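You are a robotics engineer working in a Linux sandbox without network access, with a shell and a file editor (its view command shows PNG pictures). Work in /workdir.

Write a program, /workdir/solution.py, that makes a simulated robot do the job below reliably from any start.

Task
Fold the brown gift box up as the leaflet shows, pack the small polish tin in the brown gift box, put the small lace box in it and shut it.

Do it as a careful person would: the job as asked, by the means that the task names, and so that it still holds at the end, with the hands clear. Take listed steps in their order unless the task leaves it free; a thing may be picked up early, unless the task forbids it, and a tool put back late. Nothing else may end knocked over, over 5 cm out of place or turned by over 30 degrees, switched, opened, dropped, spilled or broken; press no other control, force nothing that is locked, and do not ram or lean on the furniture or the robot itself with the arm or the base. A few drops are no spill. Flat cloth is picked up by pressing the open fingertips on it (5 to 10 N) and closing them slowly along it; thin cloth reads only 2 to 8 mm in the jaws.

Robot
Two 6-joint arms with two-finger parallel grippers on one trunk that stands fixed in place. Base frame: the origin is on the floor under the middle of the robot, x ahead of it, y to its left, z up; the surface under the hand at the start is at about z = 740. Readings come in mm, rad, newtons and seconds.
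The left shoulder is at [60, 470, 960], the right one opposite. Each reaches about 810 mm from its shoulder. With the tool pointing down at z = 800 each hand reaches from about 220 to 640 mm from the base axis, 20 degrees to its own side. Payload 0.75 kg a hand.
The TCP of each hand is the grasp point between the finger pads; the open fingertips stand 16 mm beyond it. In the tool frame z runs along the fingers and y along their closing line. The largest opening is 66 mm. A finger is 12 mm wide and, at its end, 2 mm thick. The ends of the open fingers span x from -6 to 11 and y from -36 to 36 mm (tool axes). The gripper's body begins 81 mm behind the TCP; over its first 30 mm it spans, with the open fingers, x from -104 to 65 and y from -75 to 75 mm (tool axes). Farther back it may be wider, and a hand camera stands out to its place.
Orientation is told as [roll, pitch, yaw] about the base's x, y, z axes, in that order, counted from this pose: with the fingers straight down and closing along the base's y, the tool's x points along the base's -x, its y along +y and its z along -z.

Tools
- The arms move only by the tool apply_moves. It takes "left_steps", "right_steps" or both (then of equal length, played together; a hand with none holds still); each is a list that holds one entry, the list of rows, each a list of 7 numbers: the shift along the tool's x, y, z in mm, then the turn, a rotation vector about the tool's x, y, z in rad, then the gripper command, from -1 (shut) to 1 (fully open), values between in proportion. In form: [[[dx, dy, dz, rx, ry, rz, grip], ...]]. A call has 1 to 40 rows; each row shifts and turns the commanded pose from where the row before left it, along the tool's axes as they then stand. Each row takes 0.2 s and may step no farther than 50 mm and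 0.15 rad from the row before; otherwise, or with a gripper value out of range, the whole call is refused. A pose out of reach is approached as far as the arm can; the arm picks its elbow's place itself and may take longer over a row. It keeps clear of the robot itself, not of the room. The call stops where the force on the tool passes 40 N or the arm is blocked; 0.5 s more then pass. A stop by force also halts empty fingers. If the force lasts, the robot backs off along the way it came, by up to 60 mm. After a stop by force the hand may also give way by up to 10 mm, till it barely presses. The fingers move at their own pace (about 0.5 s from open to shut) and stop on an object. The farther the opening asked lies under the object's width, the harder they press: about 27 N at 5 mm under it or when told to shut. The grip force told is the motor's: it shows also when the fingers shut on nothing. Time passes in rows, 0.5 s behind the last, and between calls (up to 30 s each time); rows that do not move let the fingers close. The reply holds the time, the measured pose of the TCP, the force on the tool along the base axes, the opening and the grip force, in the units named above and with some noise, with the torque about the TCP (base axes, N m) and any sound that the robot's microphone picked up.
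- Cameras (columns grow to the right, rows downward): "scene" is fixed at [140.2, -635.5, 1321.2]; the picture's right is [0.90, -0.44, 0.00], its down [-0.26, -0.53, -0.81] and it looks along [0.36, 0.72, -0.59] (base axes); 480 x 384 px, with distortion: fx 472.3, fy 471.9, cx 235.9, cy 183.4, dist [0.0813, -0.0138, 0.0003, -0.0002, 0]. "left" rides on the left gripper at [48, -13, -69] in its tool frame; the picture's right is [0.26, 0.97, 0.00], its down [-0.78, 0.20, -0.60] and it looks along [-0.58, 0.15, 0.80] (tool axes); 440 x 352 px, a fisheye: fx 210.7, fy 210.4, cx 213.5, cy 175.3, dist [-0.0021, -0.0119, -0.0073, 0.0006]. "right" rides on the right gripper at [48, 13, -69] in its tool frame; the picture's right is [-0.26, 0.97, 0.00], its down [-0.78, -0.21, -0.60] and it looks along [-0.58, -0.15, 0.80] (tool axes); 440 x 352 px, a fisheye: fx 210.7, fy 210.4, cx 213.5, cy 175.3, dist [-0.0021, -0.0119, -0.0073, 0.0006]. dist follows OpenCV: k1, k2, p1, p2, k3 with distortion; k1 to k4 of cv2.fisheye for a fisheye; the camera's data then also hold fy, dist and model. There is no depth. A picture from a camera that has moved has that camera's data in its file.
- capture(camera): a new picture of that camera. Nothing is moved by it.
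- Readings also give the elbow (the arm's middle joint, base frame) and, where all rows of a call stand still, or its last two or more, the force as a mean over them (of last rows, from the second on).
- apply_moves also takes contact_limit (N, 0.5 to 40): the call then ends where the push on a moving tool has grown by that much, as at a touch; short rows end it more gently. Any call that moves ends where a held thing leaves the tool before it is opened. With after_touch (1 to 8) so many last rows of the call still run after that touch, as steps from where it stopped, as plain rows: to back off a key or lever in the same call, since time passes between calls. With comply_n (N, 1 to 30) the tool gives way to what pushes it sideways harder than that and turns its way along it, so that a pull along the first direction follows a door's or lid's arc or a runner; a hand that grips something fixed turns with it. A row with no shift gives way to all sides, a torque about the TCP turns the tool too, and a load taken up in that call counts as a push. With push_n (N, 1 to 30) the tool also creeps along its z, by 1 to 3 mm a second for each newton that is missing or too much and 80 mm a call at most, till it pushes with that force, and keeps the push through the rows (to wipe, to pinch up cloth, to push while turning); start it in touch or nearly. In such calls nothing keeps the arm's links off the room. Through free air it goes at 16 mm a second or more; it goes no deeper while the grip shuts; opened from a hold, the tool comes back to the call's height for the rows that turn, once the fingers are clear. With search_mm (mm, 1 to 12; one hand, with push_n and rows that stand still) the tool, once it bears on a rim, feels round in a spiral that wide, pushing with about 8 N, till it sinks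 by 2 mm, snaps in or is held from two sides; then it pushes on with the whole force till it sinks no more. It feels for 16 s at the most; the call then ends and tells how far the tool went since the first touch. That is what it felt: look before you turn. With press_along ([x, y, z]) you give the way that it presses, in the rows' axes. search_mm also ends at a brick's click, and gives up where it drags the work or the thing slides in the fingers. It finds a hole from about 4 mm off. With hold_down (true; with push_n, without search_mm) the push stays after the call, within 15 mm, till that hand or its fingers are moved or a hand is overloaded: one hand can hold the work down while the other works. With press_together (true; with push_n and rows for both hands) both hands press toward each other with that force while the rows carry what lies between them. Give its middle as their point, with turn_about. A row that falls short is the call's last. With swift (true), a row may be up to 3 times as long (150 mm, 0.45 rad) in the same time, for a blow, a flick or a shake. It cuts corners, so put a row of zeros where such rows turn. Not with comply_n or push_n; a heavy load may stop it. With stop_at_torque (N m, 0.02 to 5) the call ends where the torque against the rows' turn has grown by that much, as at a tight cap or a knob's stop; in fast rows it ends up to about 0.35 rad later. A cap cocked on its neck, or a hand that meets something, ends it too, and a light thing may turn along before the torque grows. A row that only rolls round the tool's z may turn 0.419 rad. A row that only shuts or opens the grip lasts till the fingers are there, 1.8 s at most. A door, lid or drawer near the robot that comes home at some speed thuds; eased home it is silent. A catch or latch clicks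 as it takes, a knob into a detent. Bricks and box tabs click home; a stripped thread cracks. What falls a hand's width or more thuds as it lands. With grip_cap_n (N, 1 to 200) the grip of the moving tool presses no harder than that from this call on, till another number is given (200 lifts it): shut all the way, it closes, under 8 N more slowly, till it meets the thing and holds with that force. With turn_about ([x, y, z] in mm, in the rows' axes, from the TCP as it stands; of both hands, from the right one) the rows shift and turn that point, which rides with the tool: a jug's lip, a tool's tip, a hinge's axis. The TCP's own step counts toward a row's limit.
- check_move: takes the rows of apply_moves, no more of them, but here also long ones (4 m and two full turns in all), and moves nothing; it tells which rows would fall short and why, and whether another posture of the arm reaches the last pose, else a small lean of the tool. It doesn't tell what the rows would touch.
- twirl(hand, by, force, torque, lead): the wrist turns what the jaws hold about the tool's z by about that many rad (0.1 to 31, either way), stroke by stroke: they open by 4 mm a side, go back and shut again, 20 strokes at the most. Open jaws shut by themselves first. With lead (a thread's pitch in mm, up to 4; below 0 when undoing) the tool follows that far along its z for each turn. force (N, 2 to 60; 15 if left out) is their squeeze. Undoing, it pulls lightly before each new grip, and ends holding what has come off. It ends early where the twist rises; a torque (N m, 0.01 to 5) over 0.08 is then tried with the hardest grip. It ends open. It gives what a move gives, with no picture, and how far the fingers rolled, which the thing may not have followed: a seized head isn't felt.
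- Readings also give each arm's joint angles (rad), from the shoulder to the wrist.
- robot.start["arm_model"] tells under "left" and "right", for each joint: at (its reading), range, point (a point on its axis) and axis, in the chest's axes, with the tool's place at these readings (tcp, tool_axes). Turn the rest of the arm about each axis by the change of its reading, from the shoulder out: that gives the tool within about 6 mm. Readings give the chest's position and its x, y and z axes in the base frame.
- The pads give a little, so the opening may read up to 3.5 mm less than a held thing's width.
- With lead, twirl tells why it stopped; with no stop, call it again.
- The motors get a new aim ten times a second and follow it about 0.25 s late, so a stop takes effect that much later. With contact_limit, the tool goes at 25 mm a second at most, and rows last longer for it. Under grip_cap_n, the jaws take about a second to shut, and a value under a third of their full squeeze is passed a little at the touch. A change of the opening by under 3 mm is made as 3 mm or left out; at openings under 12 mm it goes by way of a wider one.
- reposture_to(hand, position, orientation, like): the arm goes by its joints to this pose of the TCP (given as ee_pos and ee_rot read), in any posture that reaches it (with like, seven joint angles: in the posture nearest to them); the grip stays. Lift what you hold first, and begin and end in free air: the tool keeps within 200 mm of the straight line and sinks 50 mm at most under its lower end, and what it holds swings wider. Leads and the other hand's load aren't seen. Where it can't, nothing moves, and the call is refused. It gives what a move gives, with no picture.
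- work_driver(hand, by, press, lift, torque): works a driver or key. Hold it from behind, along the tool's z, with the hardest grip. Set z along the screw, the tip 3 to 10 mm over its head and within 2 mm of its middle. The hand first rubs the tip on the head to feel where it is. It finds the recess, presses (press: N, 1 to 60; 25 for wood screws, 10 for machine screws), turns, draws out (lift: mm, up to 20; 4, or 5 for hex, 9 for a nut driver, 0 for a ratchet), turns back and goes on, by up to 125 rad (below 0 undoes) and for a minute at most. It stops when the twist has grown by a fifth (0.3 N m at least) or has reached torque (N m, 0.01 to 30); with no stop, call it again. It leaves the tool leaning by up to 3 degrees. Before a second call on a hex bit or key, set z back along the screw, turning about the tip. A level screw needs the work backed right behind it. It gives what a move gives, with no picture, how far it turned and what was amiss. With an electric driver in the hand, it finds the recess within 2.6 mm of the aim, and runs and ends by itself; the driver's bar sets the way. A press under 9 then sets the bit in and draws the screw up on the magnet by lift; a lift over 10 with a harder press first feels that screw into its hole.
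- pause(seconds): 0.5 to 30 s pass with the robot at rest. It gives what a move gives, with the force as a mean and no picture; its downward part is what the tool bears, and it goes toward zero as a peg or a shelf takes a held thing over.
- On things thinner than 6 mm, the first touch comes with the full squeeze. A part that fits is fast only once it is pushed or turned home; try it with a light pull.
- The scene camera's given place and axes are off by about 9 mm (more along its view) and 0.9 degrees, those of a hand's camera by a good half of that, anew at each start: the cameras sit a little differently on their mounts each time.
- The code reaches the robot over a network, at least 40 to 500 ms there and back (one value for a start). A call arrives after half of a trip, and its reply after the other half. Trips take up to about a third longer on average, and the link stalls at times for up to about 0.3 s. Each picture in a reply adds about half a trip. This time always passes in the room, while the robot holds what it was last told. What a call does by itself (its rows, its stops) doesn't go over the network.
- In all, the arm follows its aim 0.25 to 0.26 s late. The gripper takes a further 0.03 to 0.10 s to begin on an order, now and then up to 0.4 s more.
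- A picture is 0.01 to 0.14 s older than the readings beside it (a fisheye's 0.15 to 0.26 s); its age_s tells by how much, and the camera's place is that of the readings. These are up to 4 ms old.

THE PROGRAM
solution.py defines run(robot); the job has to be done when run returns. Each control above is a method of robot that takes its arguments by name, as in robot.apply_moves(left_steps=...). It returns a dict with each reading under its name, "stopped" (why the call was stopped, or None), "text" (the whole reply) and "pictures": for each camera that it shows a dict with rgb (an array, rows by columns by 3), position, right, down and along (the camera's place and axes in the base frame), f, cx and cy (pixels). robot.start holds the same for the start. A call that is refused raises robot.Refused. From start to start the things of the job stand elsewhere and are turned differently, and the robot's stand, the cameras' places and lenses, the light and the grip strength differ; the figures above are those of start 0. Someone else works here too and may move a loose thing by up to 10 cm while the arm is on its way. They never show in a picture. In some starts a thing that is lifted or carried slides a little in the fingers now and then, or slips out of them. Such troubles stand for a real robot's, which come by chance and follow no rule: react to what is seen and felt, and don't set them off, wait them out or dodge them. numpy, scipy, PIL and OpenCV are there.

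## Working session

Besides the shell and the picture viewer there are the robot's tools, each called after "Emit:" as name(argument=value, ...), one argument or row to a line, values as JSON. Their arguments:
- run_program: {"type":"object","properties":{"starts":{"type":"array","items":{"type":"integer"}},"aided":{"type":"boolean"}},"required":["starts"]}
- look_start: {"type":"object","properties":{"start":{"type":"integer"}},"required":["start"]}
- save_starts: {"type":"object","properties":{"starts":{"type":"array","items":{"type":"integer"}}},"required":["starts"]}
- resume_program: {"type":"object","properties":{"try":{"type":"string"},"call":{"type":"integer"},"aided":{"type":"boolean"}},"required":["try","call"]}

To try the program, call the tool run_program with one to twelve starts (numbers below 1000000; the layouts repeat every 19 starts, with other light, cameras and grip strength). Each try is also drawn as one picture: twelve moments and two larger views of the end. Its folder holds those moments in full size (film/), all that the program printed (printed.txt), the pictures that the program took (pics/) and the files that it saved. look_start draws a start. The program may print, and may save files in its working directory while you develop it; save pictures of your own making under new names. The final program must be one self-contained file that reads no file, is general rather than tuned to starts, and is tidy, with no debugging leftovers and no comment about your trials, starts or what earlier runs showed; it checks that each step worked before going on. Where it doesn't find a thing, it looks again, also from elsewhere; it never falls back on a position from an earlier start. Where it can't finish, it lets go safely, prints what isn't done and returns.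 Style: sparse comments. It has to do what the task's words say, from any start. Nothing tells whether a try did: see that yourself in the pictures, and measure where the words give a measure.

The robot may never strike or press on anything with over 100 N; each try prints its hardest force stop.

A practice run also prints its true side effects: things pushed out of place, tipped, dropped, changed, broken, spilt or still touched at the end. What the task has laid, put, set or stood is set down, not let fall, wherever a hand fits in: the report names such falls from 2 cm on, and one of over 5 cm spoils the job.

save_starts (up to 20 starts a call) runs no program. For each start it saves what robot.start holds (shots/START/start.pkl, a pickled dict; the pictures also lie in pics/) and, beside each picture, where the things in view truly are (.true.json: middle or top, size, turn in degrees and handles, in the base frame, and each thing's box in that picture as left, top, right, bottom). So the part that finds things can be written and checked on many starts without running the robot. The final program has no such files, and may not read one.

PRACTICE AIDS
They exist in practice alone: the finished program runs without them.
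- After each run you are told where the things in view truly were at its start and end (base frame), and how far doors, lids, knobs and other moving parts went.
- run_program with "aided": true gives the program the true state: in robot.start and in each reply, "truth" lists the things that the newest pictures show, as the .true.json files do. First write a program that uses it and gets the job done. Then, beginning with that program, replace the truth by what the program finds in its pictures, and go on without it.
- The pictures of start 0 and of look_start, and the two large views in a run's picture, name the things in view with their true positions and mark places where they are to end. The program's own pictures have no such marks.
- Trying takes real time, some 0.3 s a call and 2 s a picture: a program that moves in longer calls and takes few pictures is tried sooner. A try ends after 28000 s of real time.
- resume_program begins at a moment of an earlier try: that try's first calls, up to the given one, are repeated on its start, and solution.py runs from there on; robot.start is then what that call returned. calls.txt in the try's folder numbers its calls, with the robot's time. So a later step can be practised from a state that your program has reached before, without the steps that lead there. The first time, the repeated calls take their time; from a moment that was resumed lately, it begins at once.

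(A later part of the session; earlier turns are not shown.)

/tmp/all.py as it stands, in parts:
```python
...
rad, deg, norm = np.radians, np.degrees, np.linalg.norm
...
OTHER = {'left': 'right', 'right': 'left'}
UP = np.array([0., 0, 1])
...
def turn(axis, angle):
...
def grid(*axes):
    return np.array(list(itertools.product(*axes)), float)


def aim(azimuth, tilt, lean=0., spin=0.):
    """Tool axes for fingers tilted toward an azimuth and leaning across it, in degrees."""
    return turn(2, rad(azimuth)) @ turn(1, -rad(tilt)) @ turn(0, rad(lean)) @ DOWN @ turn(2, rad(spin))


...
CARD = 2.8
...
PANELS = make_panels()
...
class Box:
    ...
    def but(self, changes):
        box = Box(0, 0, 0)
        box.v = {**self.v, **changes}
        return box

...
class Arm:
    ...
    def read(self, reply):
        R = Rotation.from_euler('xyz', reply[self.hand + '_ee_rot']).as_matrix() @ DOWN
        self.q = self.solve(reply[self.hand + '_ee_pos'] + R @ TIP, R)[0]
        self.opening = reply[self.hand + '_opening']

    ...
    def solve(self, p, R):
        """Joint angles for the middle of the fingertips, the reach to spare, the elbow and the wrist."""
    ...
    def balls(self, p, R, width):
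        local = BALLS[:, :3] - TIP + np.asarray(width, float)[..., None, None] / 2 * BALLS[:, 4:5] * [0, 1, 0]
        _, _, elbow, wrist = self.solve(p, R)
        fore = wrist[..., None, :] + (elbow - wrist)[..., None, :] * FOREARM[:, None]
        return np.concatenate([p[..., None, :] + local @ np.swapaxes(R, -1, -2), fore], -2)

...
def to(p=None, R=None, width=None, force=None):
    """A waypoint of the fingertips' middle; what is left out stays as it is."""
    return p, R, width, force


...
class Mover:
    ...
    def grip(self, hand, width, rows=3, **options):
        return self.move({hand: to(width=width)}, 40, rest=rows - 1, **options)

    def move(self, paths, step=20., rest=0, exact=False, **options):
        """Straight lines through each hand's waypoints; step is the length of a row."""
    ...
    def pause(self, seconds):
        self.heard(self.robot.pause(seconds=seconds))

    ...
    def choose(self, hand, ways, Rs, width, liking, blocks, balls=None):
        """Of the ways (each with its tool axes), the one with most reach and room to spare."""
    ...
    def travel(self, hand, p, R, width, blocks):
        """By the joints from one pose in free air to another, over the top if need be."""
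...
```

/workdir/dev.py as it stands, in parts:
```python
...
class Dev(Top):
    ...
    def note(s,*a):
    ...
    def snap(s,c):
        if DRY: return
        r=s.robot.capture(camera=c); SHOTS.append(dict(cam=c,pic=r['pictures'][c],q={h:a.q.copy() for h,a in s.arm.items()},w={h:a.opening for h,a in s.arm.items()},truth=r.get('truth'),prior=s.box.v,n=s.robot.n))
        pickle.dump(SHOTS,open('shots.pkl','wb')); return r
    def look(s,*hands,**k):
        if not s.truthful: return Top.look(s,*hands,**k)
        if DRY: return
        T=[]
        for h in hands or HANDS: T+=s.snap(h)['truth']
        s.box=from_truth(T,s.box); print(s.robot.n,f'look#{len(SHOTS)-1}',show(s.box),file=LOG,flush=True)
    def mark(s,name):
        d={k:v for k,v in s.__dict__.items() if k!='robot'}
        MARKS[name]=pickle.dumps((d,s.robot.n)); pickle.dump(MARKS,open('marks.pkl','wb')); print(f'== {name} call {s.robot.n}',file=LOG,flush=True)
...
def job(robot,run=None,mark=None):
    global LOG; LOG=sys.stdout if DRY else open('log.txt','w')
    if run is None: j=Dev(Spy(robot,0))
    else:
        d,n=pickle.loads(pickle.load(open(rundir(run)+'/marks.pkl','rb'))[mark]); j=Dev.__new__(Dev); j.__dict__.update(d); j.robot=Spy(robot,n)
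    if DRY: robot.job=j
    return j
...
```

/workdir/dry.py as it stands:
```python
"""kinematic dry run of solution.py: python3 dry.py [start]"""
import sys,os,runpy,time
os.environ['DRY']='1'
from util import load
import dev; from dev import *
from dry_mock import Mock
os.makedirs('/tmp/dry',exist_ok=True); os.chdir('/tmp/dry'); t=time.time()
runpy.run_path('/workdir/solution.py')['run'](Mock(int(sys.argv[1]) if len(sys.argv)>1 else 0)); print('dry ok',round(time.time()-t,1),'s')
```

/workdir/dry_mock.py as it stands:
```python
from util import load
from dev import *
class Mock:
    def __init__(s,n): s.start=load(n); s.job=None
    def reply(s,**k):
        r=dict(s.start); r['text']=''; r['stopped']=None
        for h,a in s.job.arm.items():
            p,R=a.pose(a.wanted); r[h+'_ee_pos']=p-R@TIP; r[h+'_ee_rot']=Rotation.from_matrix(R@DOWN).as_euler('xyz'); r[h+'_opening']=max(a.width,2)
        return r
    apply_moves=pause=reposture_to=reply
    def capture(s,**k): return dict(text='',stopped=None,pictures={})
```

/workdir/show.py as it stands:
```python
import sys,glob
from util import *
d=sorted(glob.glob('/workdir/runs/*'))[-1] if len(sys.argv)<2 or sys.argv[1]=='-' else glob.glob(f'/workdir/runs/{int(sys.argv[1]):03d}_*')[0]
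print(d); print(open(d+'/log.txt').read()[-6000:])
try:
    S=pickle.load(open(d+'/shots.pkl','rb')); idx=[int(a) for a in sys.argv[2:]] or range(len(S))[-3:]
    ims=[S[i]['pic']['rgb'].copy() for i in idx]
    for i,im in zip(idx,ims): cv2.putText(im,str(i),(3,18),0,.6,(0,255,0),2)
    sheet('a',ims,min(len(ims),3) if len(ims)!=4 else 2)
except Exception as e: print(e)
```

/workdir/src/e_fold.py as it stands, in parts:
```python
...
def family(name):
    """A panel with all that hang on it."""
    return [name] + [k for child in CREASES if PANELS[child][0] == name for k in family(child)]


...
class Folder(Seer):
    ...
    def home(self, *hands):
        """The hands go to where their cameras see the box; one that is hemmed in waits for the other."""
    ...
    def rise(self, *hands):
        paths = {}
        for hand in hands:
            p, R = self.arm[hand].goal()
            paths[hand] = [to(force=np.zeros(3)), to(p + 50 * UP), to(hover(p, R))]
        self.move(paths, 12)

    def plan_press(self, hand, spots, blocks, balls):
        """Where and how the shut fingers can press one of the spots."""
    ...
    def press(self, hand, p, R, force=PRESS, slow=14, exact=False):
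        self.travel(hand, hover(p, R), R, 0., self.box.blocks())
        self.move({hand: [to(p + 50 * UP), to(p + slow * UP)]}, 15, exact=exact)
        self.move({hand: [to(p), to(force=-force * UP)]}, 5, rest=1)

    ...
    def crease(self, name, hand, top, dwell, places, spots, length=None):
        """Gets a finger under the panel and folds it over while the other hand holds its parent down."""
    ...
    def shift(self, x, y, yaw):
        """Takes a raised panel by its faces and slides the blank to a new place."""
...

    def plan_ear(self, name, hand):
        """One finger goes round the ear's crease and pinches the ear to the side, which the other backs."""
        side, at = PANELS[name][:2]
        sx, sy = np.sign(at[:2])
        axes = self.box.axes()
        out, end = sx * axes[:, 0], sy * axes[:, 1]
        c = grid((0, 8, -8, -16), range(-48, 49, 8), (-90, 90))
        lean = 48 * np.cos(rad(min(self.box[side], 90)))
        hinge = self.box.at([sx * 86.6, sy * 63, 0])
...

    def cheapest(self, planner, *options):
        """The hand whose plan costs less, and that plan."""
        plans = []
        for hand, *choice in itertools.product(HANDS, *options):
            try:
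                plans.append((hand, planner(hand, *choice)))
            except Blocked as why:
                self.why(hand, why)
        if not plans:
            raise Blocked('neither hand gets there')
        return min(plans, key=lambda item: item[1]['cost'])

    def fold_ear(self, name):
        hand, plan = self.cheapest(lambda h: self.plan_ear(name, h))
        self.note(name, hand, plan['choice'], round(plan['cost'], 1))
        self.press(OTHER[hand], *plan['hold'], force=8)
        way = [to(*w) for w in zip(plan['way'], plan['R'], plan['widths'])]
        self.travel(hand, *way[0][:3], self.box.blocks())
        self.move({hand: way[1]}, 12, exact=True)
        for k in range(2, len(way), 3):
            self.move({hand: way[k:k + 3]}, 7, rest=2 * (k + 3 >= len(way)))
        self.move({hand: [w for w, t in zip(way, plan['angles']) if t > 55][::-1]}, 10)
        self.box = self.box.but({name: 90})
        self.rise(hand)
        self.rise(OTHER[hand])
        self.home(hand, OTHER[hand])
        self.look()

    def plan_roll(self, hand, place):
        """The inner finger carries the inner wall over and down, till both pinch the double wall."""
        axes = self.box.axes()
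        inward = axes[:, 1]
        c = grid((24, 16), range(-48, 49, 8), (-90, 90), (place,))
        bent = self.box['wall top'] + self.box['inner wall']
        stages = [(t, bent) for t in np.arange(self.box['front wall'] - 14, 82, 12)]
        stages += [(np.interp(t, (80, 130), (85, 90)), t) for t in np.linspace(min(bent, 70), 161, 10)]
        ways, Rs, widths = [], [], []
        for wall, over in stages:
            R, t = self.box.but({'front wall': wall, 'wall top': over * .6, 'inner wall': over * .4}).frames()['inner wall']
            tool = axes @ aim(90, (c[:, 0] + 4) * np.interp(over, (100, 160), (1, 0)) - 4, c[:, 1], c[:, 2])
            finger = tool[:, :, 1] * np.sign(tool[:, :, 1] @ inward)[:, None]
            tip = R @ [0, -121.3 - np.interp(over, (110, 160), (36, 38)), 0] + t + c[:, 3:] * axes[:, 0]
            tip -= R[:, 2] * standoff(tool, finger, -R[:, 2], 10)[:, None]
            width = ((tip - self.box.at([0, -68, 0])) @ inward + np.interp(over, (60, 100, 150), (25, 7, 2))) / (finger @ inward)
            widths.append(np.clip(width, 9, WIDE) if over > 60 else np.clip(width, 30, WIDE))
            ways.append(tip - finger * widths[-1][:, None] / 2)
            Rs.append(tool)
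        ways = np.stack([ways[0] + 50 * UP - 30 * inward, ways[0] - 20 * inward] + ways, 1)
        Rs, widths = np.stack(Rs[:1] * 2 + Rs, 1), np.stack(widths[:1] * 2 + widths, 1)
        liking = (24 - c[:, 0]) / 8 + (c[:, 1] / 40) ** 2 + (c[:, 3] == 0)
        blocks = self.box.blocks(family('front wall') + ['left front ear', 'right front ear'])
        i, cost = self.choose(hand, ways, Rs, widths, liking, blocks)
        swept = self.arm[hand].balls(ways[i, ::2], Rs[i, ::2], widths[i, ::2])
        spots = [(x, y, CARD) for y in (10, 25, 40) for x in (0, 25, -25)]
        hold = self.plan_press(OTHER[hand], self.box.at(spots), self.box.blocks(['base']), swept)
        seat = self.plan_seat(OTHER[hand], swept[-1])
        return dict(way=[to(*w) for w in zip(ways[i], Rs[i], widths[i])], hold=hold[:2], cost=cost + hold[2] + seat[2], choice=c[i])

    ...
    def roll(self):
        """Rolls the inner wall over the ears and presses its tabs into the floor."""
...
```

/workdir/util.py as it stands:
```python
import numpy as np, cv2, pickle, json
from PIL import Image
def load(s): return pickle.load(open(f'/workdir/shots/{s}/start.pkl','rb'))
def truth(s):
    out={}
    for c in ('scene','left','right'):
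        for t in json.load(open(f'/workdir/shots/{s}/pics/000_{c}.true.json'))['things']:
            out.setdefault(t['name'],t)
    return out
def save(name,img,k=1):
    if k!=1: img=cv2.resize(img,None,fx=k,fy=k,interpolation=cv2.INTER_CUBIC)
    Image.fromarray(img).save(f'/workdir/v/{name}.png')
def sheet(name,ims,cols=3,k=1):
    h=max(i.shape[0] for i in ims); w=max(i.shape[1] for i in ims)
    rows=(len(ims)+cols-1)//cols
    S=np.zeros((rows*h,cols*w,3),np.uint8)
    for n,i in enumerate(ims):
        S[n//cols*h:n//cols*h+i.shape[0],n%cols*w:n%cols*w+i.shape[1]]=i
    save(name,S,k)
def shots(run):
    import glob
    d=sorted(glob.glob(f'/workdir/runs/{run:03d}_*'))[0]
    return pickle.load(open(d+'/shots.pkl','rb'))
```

```bash
cd /workdir
python3 - <<'E'
s=open('/workdir/src/e_fold.py').read()
a=s.index("    def plan_ear(self, name, hand):"); b=s.index("    def cheapest(self, planner, *options):")
s=s[:a]+'''    def plan_ear(self, hand, name):
        """The jaws take the ear by its faces and twist it about its crease."""
        side, at = PANELS[name][:2]
        sx, sy = np.sign(at[:2])
        c = grid((0, -10, 10, -18, 18), (0, 180))
        grips = aim(90 * sy, -c[:, 0], 0, c[:, 1] + 90) @ turn(2, -np.pi / 2)
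        angles = np.linspace(self.box[name], 155, 14)
        axes = self.box.axes() @ turn(1, rad(2 * sx)) @ turn(2, rad(angles) * sx * sy)
        way = self.box.at([sx * 86.6, sy * 63, 0]) + axes @ [0, sy * 35, 31]
        way, Rs = np.tile(np.r_[way[:1] + [90 * UP, 35 * UP], way], (len(c), 1, 1)), axes[np.r_[0, 0, :14]] @ grips[:, None]
        widths = np.r_[30, 30, 30, 0 * angles[1:]]
        smooth = abs(np.diff(self.arm[hand].solve(way, Rs)[0], axis=1)).max((1, 2)) < 1
        i, cost = self.choose(hand, way, Rs, widths, abs(c[:, 0]) / 20 + 99 * ~smooth, self.box.blocks(family(side)))
        swept = self.arm[hand].balls(way[i, ::2], Rs[i, ::2], widths[::2])
        spots = [(sx * x, -sy * y, CARD) for y in (45, 20, 92) for x in (30, 0, -35)]
        blocks = self.box.blocks(['base', 'back wall', 'front wall']) + self.box.but({name: 100}).blocks(set(PANELS) - {name})
        hold = self.plan_press(OTHER[hand], self.box.at(spots), blocks, swept)
        return dict(way=[to(*w) for w in zip(way[i], Rs[i], widths)], angles=angles, hold=hold[:2], cost=cost + hold[2],
                    choice=c[i])

'''+s[b:]
a=s.index("    def fold_ear(self, name):"); b=s.index("    def plan_roll(self, hand, place):")
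s=s[:a]+'''    def fold_ear(self, name, dwell=12):
        hand, plan = self.cheapest(self.plan_ear, [name])
        self.note(name, hand, plan['choice'], round(plan['cost'], 1))
        way = plan['way']
        self.press(OTHER[hand], *plan['hold'], force=8)
        self.travel(hand, *way[0][:3], self.box.blocks())
        self.move({hand: way[1:3]}, 10)
        self.grip(hand, 0)
        self.move({hand: way[3:]}, 10)
        self.note('top')
        self.pause(dwell)
        back = [w for w, t in zip(way[2:], plan['angles']) if t > 84][::-1]
        self.move({hand: back + [to(width=24)]}, 10, rest=2)
        self.box = self.box.but({name: 90})
        self.rise(hand)
        self.rise(OTHER[hand])
        self.home(hand, OTHER[hand])
        self.look()

'''+s[b:]
s=s.replace("""        grips = aim(90 * sy, -c[:, 0], 0, c[:, 1] + 90) @ turn(2, -np.pi / 2)
""","""        grips = aim(90 * sy, -c[:, 0], 0, c[:, 1])
""")
open('/workdir/src/e_fold.py','w').write(s)
E
cat > solution.py <<'E'
import sys; sys.path.insert(0,'/workdir')
from dev import *
LID=[(x,y) for x in(0,30,-30) for y in(150,180,130)]
@guarded
def run(robot):
    j=job(robot,43,'near'); j.snap('left')
    for e in ('right front','left back'): j.fold_ear(e+' ear'); j.mark(e); assert j.box[e+' ear']>60
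    j.shift(420,20,197); j.mark('B')
    for e in ('left front','right back'): j.fold_ear(e+' ear'); j.mark(e); assert j.box[e+' ear']>60
    j.crease('front wall','left',92,2,(0,-20,20),[(x,y) for y in(-20,0,20,40) for x in(0,30,-30)],length=101); j.mark('front')
    j.verbose=True
    j.roll(); j.mark('rolled'); j.verbose=False
    j.shift(400,90,195); j.mark('C')
    j.crease('right lid wing','right',170,10,(0,-15,10),LID); j.mark('rw')
    j.crease('lid flap','right',172,20,(0,-30,30),LID); j.mark('flap')
E
WHY=1 python3 dry.py | cut -c1-150 | grep -v '^=='
```

```text
   why right no clear pose for the right hand ['choose']
83 right front ear left [0. 0.] 1.1 Le[-0.6  1.1  2.9] | 
90 top | 
   why left no clear pose for the left hand ['choose']
96 left back ear right [  0. 180.] 1.0 | 
103 top | 
109 shift left right side 0.1 | 
   why right no clear pose for the right hand ['choose']
116 left front ear left [  0. 180.] 1.1 | 
123 top | 
   why left no clear pose for the left hand ['choose']
129 right back ear right [0. 0.] 1.2 | 
136 top | 
145 front wall [  0.  42.  -8. -90.   0.] 1.1 [30.  -0.   4.1] | 
155 top | 
   why left no clear pose for the right hand ['plan_seat', 'choose']
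   why right no clear pose for the right hand ['choose']
   why right no clear pose for the right hand ['choose']
   why right no clear pose for the right hand ['choose']
161 roll left [ 24.   0. -90. -40.] 2.7 | 
172 from pinch 421.49868374525863 15.098026347541111 197.0 | 
183 shift left front wall 0.0 | 
190 right lid wing [  0.  42.  -8. -90. -15.] 1.9 [-30.  150.    4.9] | 
202 top | 
208 lid flap [ 0. 42.  0. 90. 30.] 1.1 [  0.  150.    4.9] | 
220 top | 
dry ok 7.6 s
```

Emit:
resume_program(
  try="043_start0",
  call=83,
  aided=true,
)

```text
start 0: the program ran to its end; ended at 789 s after 174 calls; force stops 0; side effects: none; picture: runs/045_start0/film.png
truly, at the start (base frame, mm): brown gift box middle [395.0, 29.0, 741.0], turned 175.0 degrees; small polish tin middle [316.0, 283.0, 749.0], turned -86.0 degrees; brown gift box inside top [395.0, 28.0, 743.0], turned 175.0 degrees; small lace box middle [538.0, 285.0, 749.0], turned -131.0 degrees; shoe cream jar middle [378.0, 455.0, 766.0], turned -85.0 degrees; shoe cream jar middle [463.0, 455.0, 766.0], turned -100.0 degrees; brown gift box right back ear middle [277.0, -50.0, 741.0], turned to 0.0 degrees (shut 90.0, open 0.0); brown gift box right side middle [285.0, 40.0, 741.0], turned to 0.0 degrees (shut 90.0, open 0.0); shoe cream jar middle [548.0, 455.0, 766.0], turned -70.0 degrees; brown gift box back wall middle [387.0, -61.0, 741.0], turned to -0.0 degrees (shut 90.0, open 0.0); brown gift box right lid wing middle [279.0, -140.0, 741.0], turned to 0.0 degrees (shut 90.0, open 0.0); foot rest middle [403.0, 540.0, 753.0], turned 0.0 degrees; brown gift box lid middle [379.0, -146.0, 741.0], turned to -0.0 degrees (shut 90.0, open 0.0); brown gift box right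 front ear middle [293.0, 132.0, 741.0], turned to -0.0 degrees (shut 90.0, open 0.0); brown gift box inner wall middle [408.0, 174.0, 741.0], turned to -0.0 degrees (shut 90.0, open 0.0); thumb nut middle [528.0, 540.0, 747.0], turned 0.0 degrees
truly, at the end (base frame, mm): brown gift box middle [396.0, 93.0, 742.0], turned -164.0 degrees; small polish tin middle [316.0, 283.0, 749.0], turned -86.0 degrees; brown gift box inside top [396.0, 92.0, 743.0], turned -164.0 degrees; small lace box middle [538.0, 285.0, 749.0], turned -131.0 degrees; brown gift box right lid wing middle [369.0, -95.0, 774.0], turned to 103.1 degrees (shut 90.0, open 0.0); brown gift box wall top middle [378.0, 155.0, 790.0], turned to 88.3 degrees (shut 90.0, open 0.0); brown gift box front wall middle [377.0, 158.0, 766.0], turned to 89.4 degrees (shut 90.0, open 0.0); brown gift box inner wall middle [379.0, 151.0, 766.0], turned to 90.9 degrees (shut 90.0, open 0.0); brown gift box right back ear middle [356.0, 17.0, 766.0], turned to 92.7 degrees (shut 90.0, open 0.0); brown gift box lid flap middle [458.0, -123.0, 788.0], turned to 103.6 degrees (shut 90.0, open 0.0); brown gift box right side middle [313.0, 69.0, 766.0], turned to 90.2 degrees (shut 90.0, open 0.0); brown gift box lid middle [444.0, -74.0, 756.0], turned to 14.9 degrees (shut 90.0, open 0.0); brown gift box back wall middle [421.0, 6.0, 742.0], turned to -1.5 degrees (shut 90.0, open 0.0); brown gift box left side middle [479.0, 118.0, 766.0], turned to 89.4 degrees (shut 90.0, open 0.0); brown gift box left back ear middle [470.0, 50.0, 767.0], turned to 91.9 degrees (shut 90.0, open 0.0); brown gift box left lid wing middle [541.0, -49.0, 757.0], turned to 1.4 degrees (shut 90.0, open 0.0)
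truly, parts that move: brown gift box right back ear turns from 90 (shut) to 0 (open) degrees: 0 at the start, -71.5 to 155.5 on the way, 92.7 at the end; brown gift box right side turns from 90 (shut) to 0 (open) degrees: 0 at the start, 0 to 158.6 on the way, 90.2 at the end; brown gift box back wall turns from 90 (shut) to 0 (open) degrees: -0 at the start, -1.9 to 0.6 on the way, -1.5 at the end; brown gift box right lid wing turns from 90 (shut) to 0 (open) degrees: 0 at the start, 0 to 172 on the way, 103.1 at the end; brown gift box lid turns from 90 (shut) to 0 (open) degrees: -0 at the start, -0 to 21 on the way, 14.9 at the end; brown gift box right front ear turns from 90 (shut) to 0 (open) degrees: -0 at the start, -71.5 to 154.9 on the way, 89.6 at the end; brown gift box inner wall turns from 90 (shut) to 0 (open) degrees: -0 at the start, -0 to 110.2 on the way, 90.9 at the end; brown gift box lid flap turns from 90 (shut) to 0 (open) degrees: 5.5 at the start, 5.5 to 172 on the way, 103.6 at the end
```

```bash
cd /workdir; python3 show.py - | sed -e 's/dq\[[^]]*\]\[[01]*\]//g' | cut -c1-170 | grep -v '^ '
```

```text
/workdir/runs/045_start0
7 rfe=154 rbe=-40 ls=88 lbe=-16
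99 look#2 x=417.0 y=-16.2 yaw=134.8 lid=15 lf=6 rs=88 rfe=93 rbe=-40 ls=88 lbe=-16
== right front call 99
99 left back ear right [  0. 180.] 0.9 Le[-1.2  2.7  0.5] | x=417.0 y=-16.2 yaw=134.8 lid=15 lf=6 rs=88 rfe=93 rbe=-40 ls=88 lbe=-16
106 top Le[ 3.   0.8 -1.4] Re[ 3.1 -0.5 -1. ] | x=414.9 y=-15.8 yaw=133.9 lid=15 lf=6 rs=88 rfe=93 rbe=-40 ls=87 lfe=-16 lbe=153
114 look#4 x=414.5 y=-15.5 yaw=134.1 lid=16 lf=6 rs=88 rfe=93 rbe=-40 ls=87 lbe=92
== left back call 114
114 shift left right side 0.1 | x=414.5 y=-15.5 yaw=134.1 lid=16 lf=6 rs=88 rfe=93 rbe=-40 ls=87 lbe=92
123 look#6 x=417.9 y=18.0 yaw=196.4 lid=16 lf=6 rs=89 rfe=93 rbe=-40 ls=87 lfe=-16 lbe=92
== B call 123
123 left front ear left [  0. 180.] 1.1 Le[-0.1  2.   0.7] | x=417.9 y=18.0 yaw=196.4 lid=16 lf=6 rs=89 rfe=93 rbe=-40 ls=87 lfe=-16 lbe=92
130 top Le[ 0.4 -2.1  1.1] Re[ 3.5  0.3 -0.8] | x=416.6 y=17.7 yaw=196.7 lid=16 lf=6 rs=89 rfe=93 rbe=-40 ls=89 lfe=154 lbe=92
138 look#8 x=416.8 y=17.6 yaw=196.4 lid=16 lf=6 rs=89 rfe=93 rbe=-40 ls=88 lfe=92 lbe=92
== left front call 138
138 right back ear right [0. 0.] 1.4 Le[0.7 0.6 2.9] Re[-1.9  0.4  1.2] | x=416.8 y=17.6 yaw=196.4 lid=16 lf=6 rs=89 rfe=93 rbe=-40 ls=88 lfe=92 lbe=92
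145 top Le[ 3.  -2.1 -1.3] Re[ 1.5 -3.7 -1. ] | x=414.3 y=17.1 yaw=195.5 lid=16 lf=6 rs=86 rfe=93 rbe=155 ls=88 lfe=92 lbe=92
153 look#10 x=413.5 y=16.4 yaw=195.6 lid=16 lf=6 rs=88 rfe=93 rbe=93 ls=88 lfe=92 lbe=92
== right back call 153
157 look#11 x=413.5 y=16.1 yaw=195.5 rock=10 bw=-2 lid=12 lf=6 rs=88 rfe=92 rbe=93 ls=88 lfe=92 lbe=92
157 front wall [  0.  42.   0. -90.   0.] 1.2 [-0.  20.   4.1] Le[0.4 1.9 3.7] Re[ 1.9  1.4 -0.5] | x=413.5 y=16.1 yaw=195.5 rock=10 bw=-2 lid=12 lf=6 rs=88 rfe=92 rbe=93
169 top Le[-1.6 -2.5 -2.7] Re[ 2.9  0.9 -1.5] | x=414.1 y=12.8 yaw=196.3 fw=83 wt=7 iw=6 lid=16 lf=6 rs=88 rfe=92 rbe=93 ls=88 lfe=92 lbe=92
177 look#13 x=413.8 y=12.1 yaw=196.1 fw=44 lid=16 lf=6 rs=88 rfe=92 rbe=93 ls=88 lfe=92 lbe=92
== front call 177
177 roll left [ 24.   0. -90. -40.] 2.7 Le[-0.4 -3.2 -2.4] Re[-1.2 -1.   1.4] | x=413.8 y=12.1 yaw=196.1 fw=44 lid=16 lf=6 rs=88 rfe=92 rbe=93 ls=88 lfe=92 lbe=92
178   travel R[ 5 69 94]w0 Le[-0.3 -2.9 -2.2] Re[ 2.3 -0.  -0.6] | wt=0
179   press R[ 2 38 18]w0 Le[-0.2 -2.7 -2.2] Re[ 1.8 -1.9 -0.4] | wt=1
180   press R[ 3 39  2]w0 Le[-0.2 -2.6 -2.2] Re[ 2.7 -1.  -1.7] | 
181   travel L[ -40 -194   84]w30 Re[ 2.9 -0.8 -1.7] | 
182   roll L[ -40 -186   32]w30 Le[ 0.5 -2.2 -1.3] Re[ 3.  -0.7 -1.8] | 
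183   trim L[ -40 -185   32]w30 Re[ 3.  -0.7 -1.8] | 
184   roll L[-40 -95  83]w30 Le[ 0.4 -5.  -2.7] Re[ 3.2 -0.5 -1.8] | fw=80 wt=4 iw=4
185   roll L[-42 -69  70]w56 Le[-1.9 -1.8  1.4] Re[ 3.  -0.2 -2. ] | fw=91 wt=27 iw=13
186   roll L[-41 -58  20]w23 Le[-1.   0.   5.3] Re[ 3.2 -0.1 -1.9] | fw=89 wt=98 iw=60 rs=90 rfe=90 ls=90 lfe=90
187   grip L[-41 -58  19]w20 Le[-0.8 -0.1  4.8] Re[ 3.2 -0.  -2. ] | wt=90 iw=71
187 pinched 19.8 27.2 tab y -43.83 z 3.23 89.6 89.7 71.1 89.5 90.2 89.6 89.6 0.1
== jam call 187
188   roll L[-42 -61  20]w10 Le[-1.7 -2.5  5.3] Re[ 2.9  0.7 -2. ] | wt=69 iw=108
188 4 9.9 25.9 tab y -57.87 z 2.70 90.5 68.6 108.4 89.5 90.2 90.1 90.1 0.1
189   roll L[-42 -61  20]w8 Le[-2.1 -2.9  5.3] Re[ 2.8  1.1 -2. ] | wt=70 iw=110
189 level 8.4 26.8 tab y -60.40 z 2.54 90.4 69.8 110.2 89.4 90.2 89.9 89.9 0.1
== pinch call 189
190   rise R[ 2 68 95]w0 Le[-1.4  0.1  6.1] | y=6.4 z=2
190 from pinch 414.9089797858938 6.949108858530833 195.72786746010885 Le[-1.4  0.1  6.1] | x=415.0 y=6.4 yaw=195.5 z=2 fw=90 wt=70 iw=110 lid=16 lf=6 rs=90 rfe=90 rbe=93 
191   travel R[ 80 -64 148]w0 Le[-1.3  1.3  7.5] Re[ 0.8 -2.7 -2.2] | y=5.1 z=3
192   press R[ 64 -61  64]w0 Le[-1.4  1.5  7.9] Re[ 1.9  0.1 -3.3] | 
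193   trim R[ 64 -61  62]w0 Le[-1.4  1.7  8. ] Re[ 1.9  0.2 -4.5] | 
194   trim R[ 63 -61  66]w0 Le[-1.4  1.8  8.1] Re[ 1.3 -0.2 -1.5] | 
195   press R[ 62 -59  53]w0 Le[-0.3  2.2  8.4] | z=2 roll=1
196   grip L[-40 -60  22]w10 Le[-0.1  3.1  7.6] Re[ 0.8  3.2 -2.1] | wt=83 iw=98 heard: click, click
197   roll R[ 63 -57  50]w0 Le[0.9 3.  7.6] Re[ 1.3  4.1 -2.7] | wt=89 iw=92
198   grip L[-39 -60  24]w30 Le[0.5 3.2 9.4] Re[ 2.   4.5 -3.1] | x=413.2 z=0 iw=90
198 seated 30.4 0.1 tab y -59.32 z 0.30 90.6 89.4 89.8 89.4 90.2 90.9 90.9 -0.2
199   rise R[ 82 -65 154]w0 Le[-0.   4.  10.2] Re[ 2.6 -4.3  4. ] | fw=89 rfe=90 lfe=90
200   travel R[155 139 191]w66 Le[-0.8  4.3 11.4]  | 
201   rise L[-38 -65 116]w30 Le[ 2.2 -1.6  1.6] Re[1.2 0.1 1.6] | 
202   travel L[  70 -142  193]w66 Le[3.1 5.3 2.5] Re[1.5 0.4 1.8] | 
204 look#15 x=413.2 y=2.7 yaw=196.0 fw=89 wt=89 iw=90 lid=16 lf=6 rs=90 rfe=90 rbe=93 ls=89 lfe=90 lbe=92
== rolled call 204
204 shift left front wall 0.0 Le[3.2 5.3 2.5] Re[1.5 0.4 1.8] | x=413.2 y=2.7 yaw=196.0 fw=89 wt=89 iw=90 lid=16 lf=6 rs=90 rfe=90 rbe=93 ls=89 lfe=90 lbe=92
213 look#17 x=400.0 y=86.7 yaw=195.0 fw=89 wt=88 iw=91 lid=16 lf=6 rs=90 rfe=90 rbe=93 ls=90 lfe=90 lbe=92
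== C call 213
213 right lid wing [  0.  42.  -8. -90. -15.] 1.8 [-30.  150.    4.9] Le[5.8 2.  2.1] Re[ 2.4 -1.7  0.2] | x=400.0 y=86.7 yaw=195.0 fw=89 wt=88 iw=91 lid=16 lf=6 rs=90 rf
227 top Le[ 1.2 -3.9 -1.1] Re[-1.7 -0.9 -0.5] | x=398.9 y=92.3 yaw=195.5 rock=11 fw=90 wt=88 iw=91 lid=12 lf=6 rs=90 rfe=90 rbe=93 rlw=171 ls=89 lfe=90 lbe=92
235 look#19 x=397.7 y=87.8 yaw=197.0 fw=89 wt=88 iw=91 lid=15 lf=6 rs=90 rfe=90 rbe=93 rlw=103 ls=89 lfe=90 lbe=92
== rw call 235
235 lid flap [ 0. 42.  0. 90.  0.] 1.0 [  0.  150.    4.9] Le[-1.7  0.5  1.6] | x=397.7 y=87.8 yaw=197.0 fw=89 wt=88 iw=91 lid=15 lf=6 rs=90 rfe=90 rbe=93 rlw=103 ls=89 l
249 top Le[-2.  -6.9 -1.7] | x=394.7 y=94.4 yaw=196.3 rock=10 fw=89 wt=88 iw=91 bw=-2 lid=11 lf=170 rs=90 rfe=90 rbe=93 rlw=103 ls=89 lfe=90 lbe=92
257 look#21 x=395.8 y=93.1 yaw=196.2 fw=89 wt=88 iw=91 bw=-2 lid=15 lf=104 rs=90 rfe=90 rbe=93 rlw=103 ls=89 lfe=90 lbe=92
== flap call 257
```

```bash
cd /workdir && ls && wc -l src/*.py dev.py dry.py dry_mock.py solution.py
```

```text
__pycache__
cam.py
dev.py
dry.py
dry_mock.py
fit4.pkl
flat.py
kin.py
old
pics
runs
scan.py
shots
show.py
solution.py
src
start0
t.py
util.py
v
  155 src/a_geom.py
  116 src/b_arm.py
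  148 src/c_move.py
    5 src/d_see.py
  377 src/e_fold.py
   95 dev.py
    8 dry.py
   11 dry_mock.py
   15 solution.py
  930 total
```

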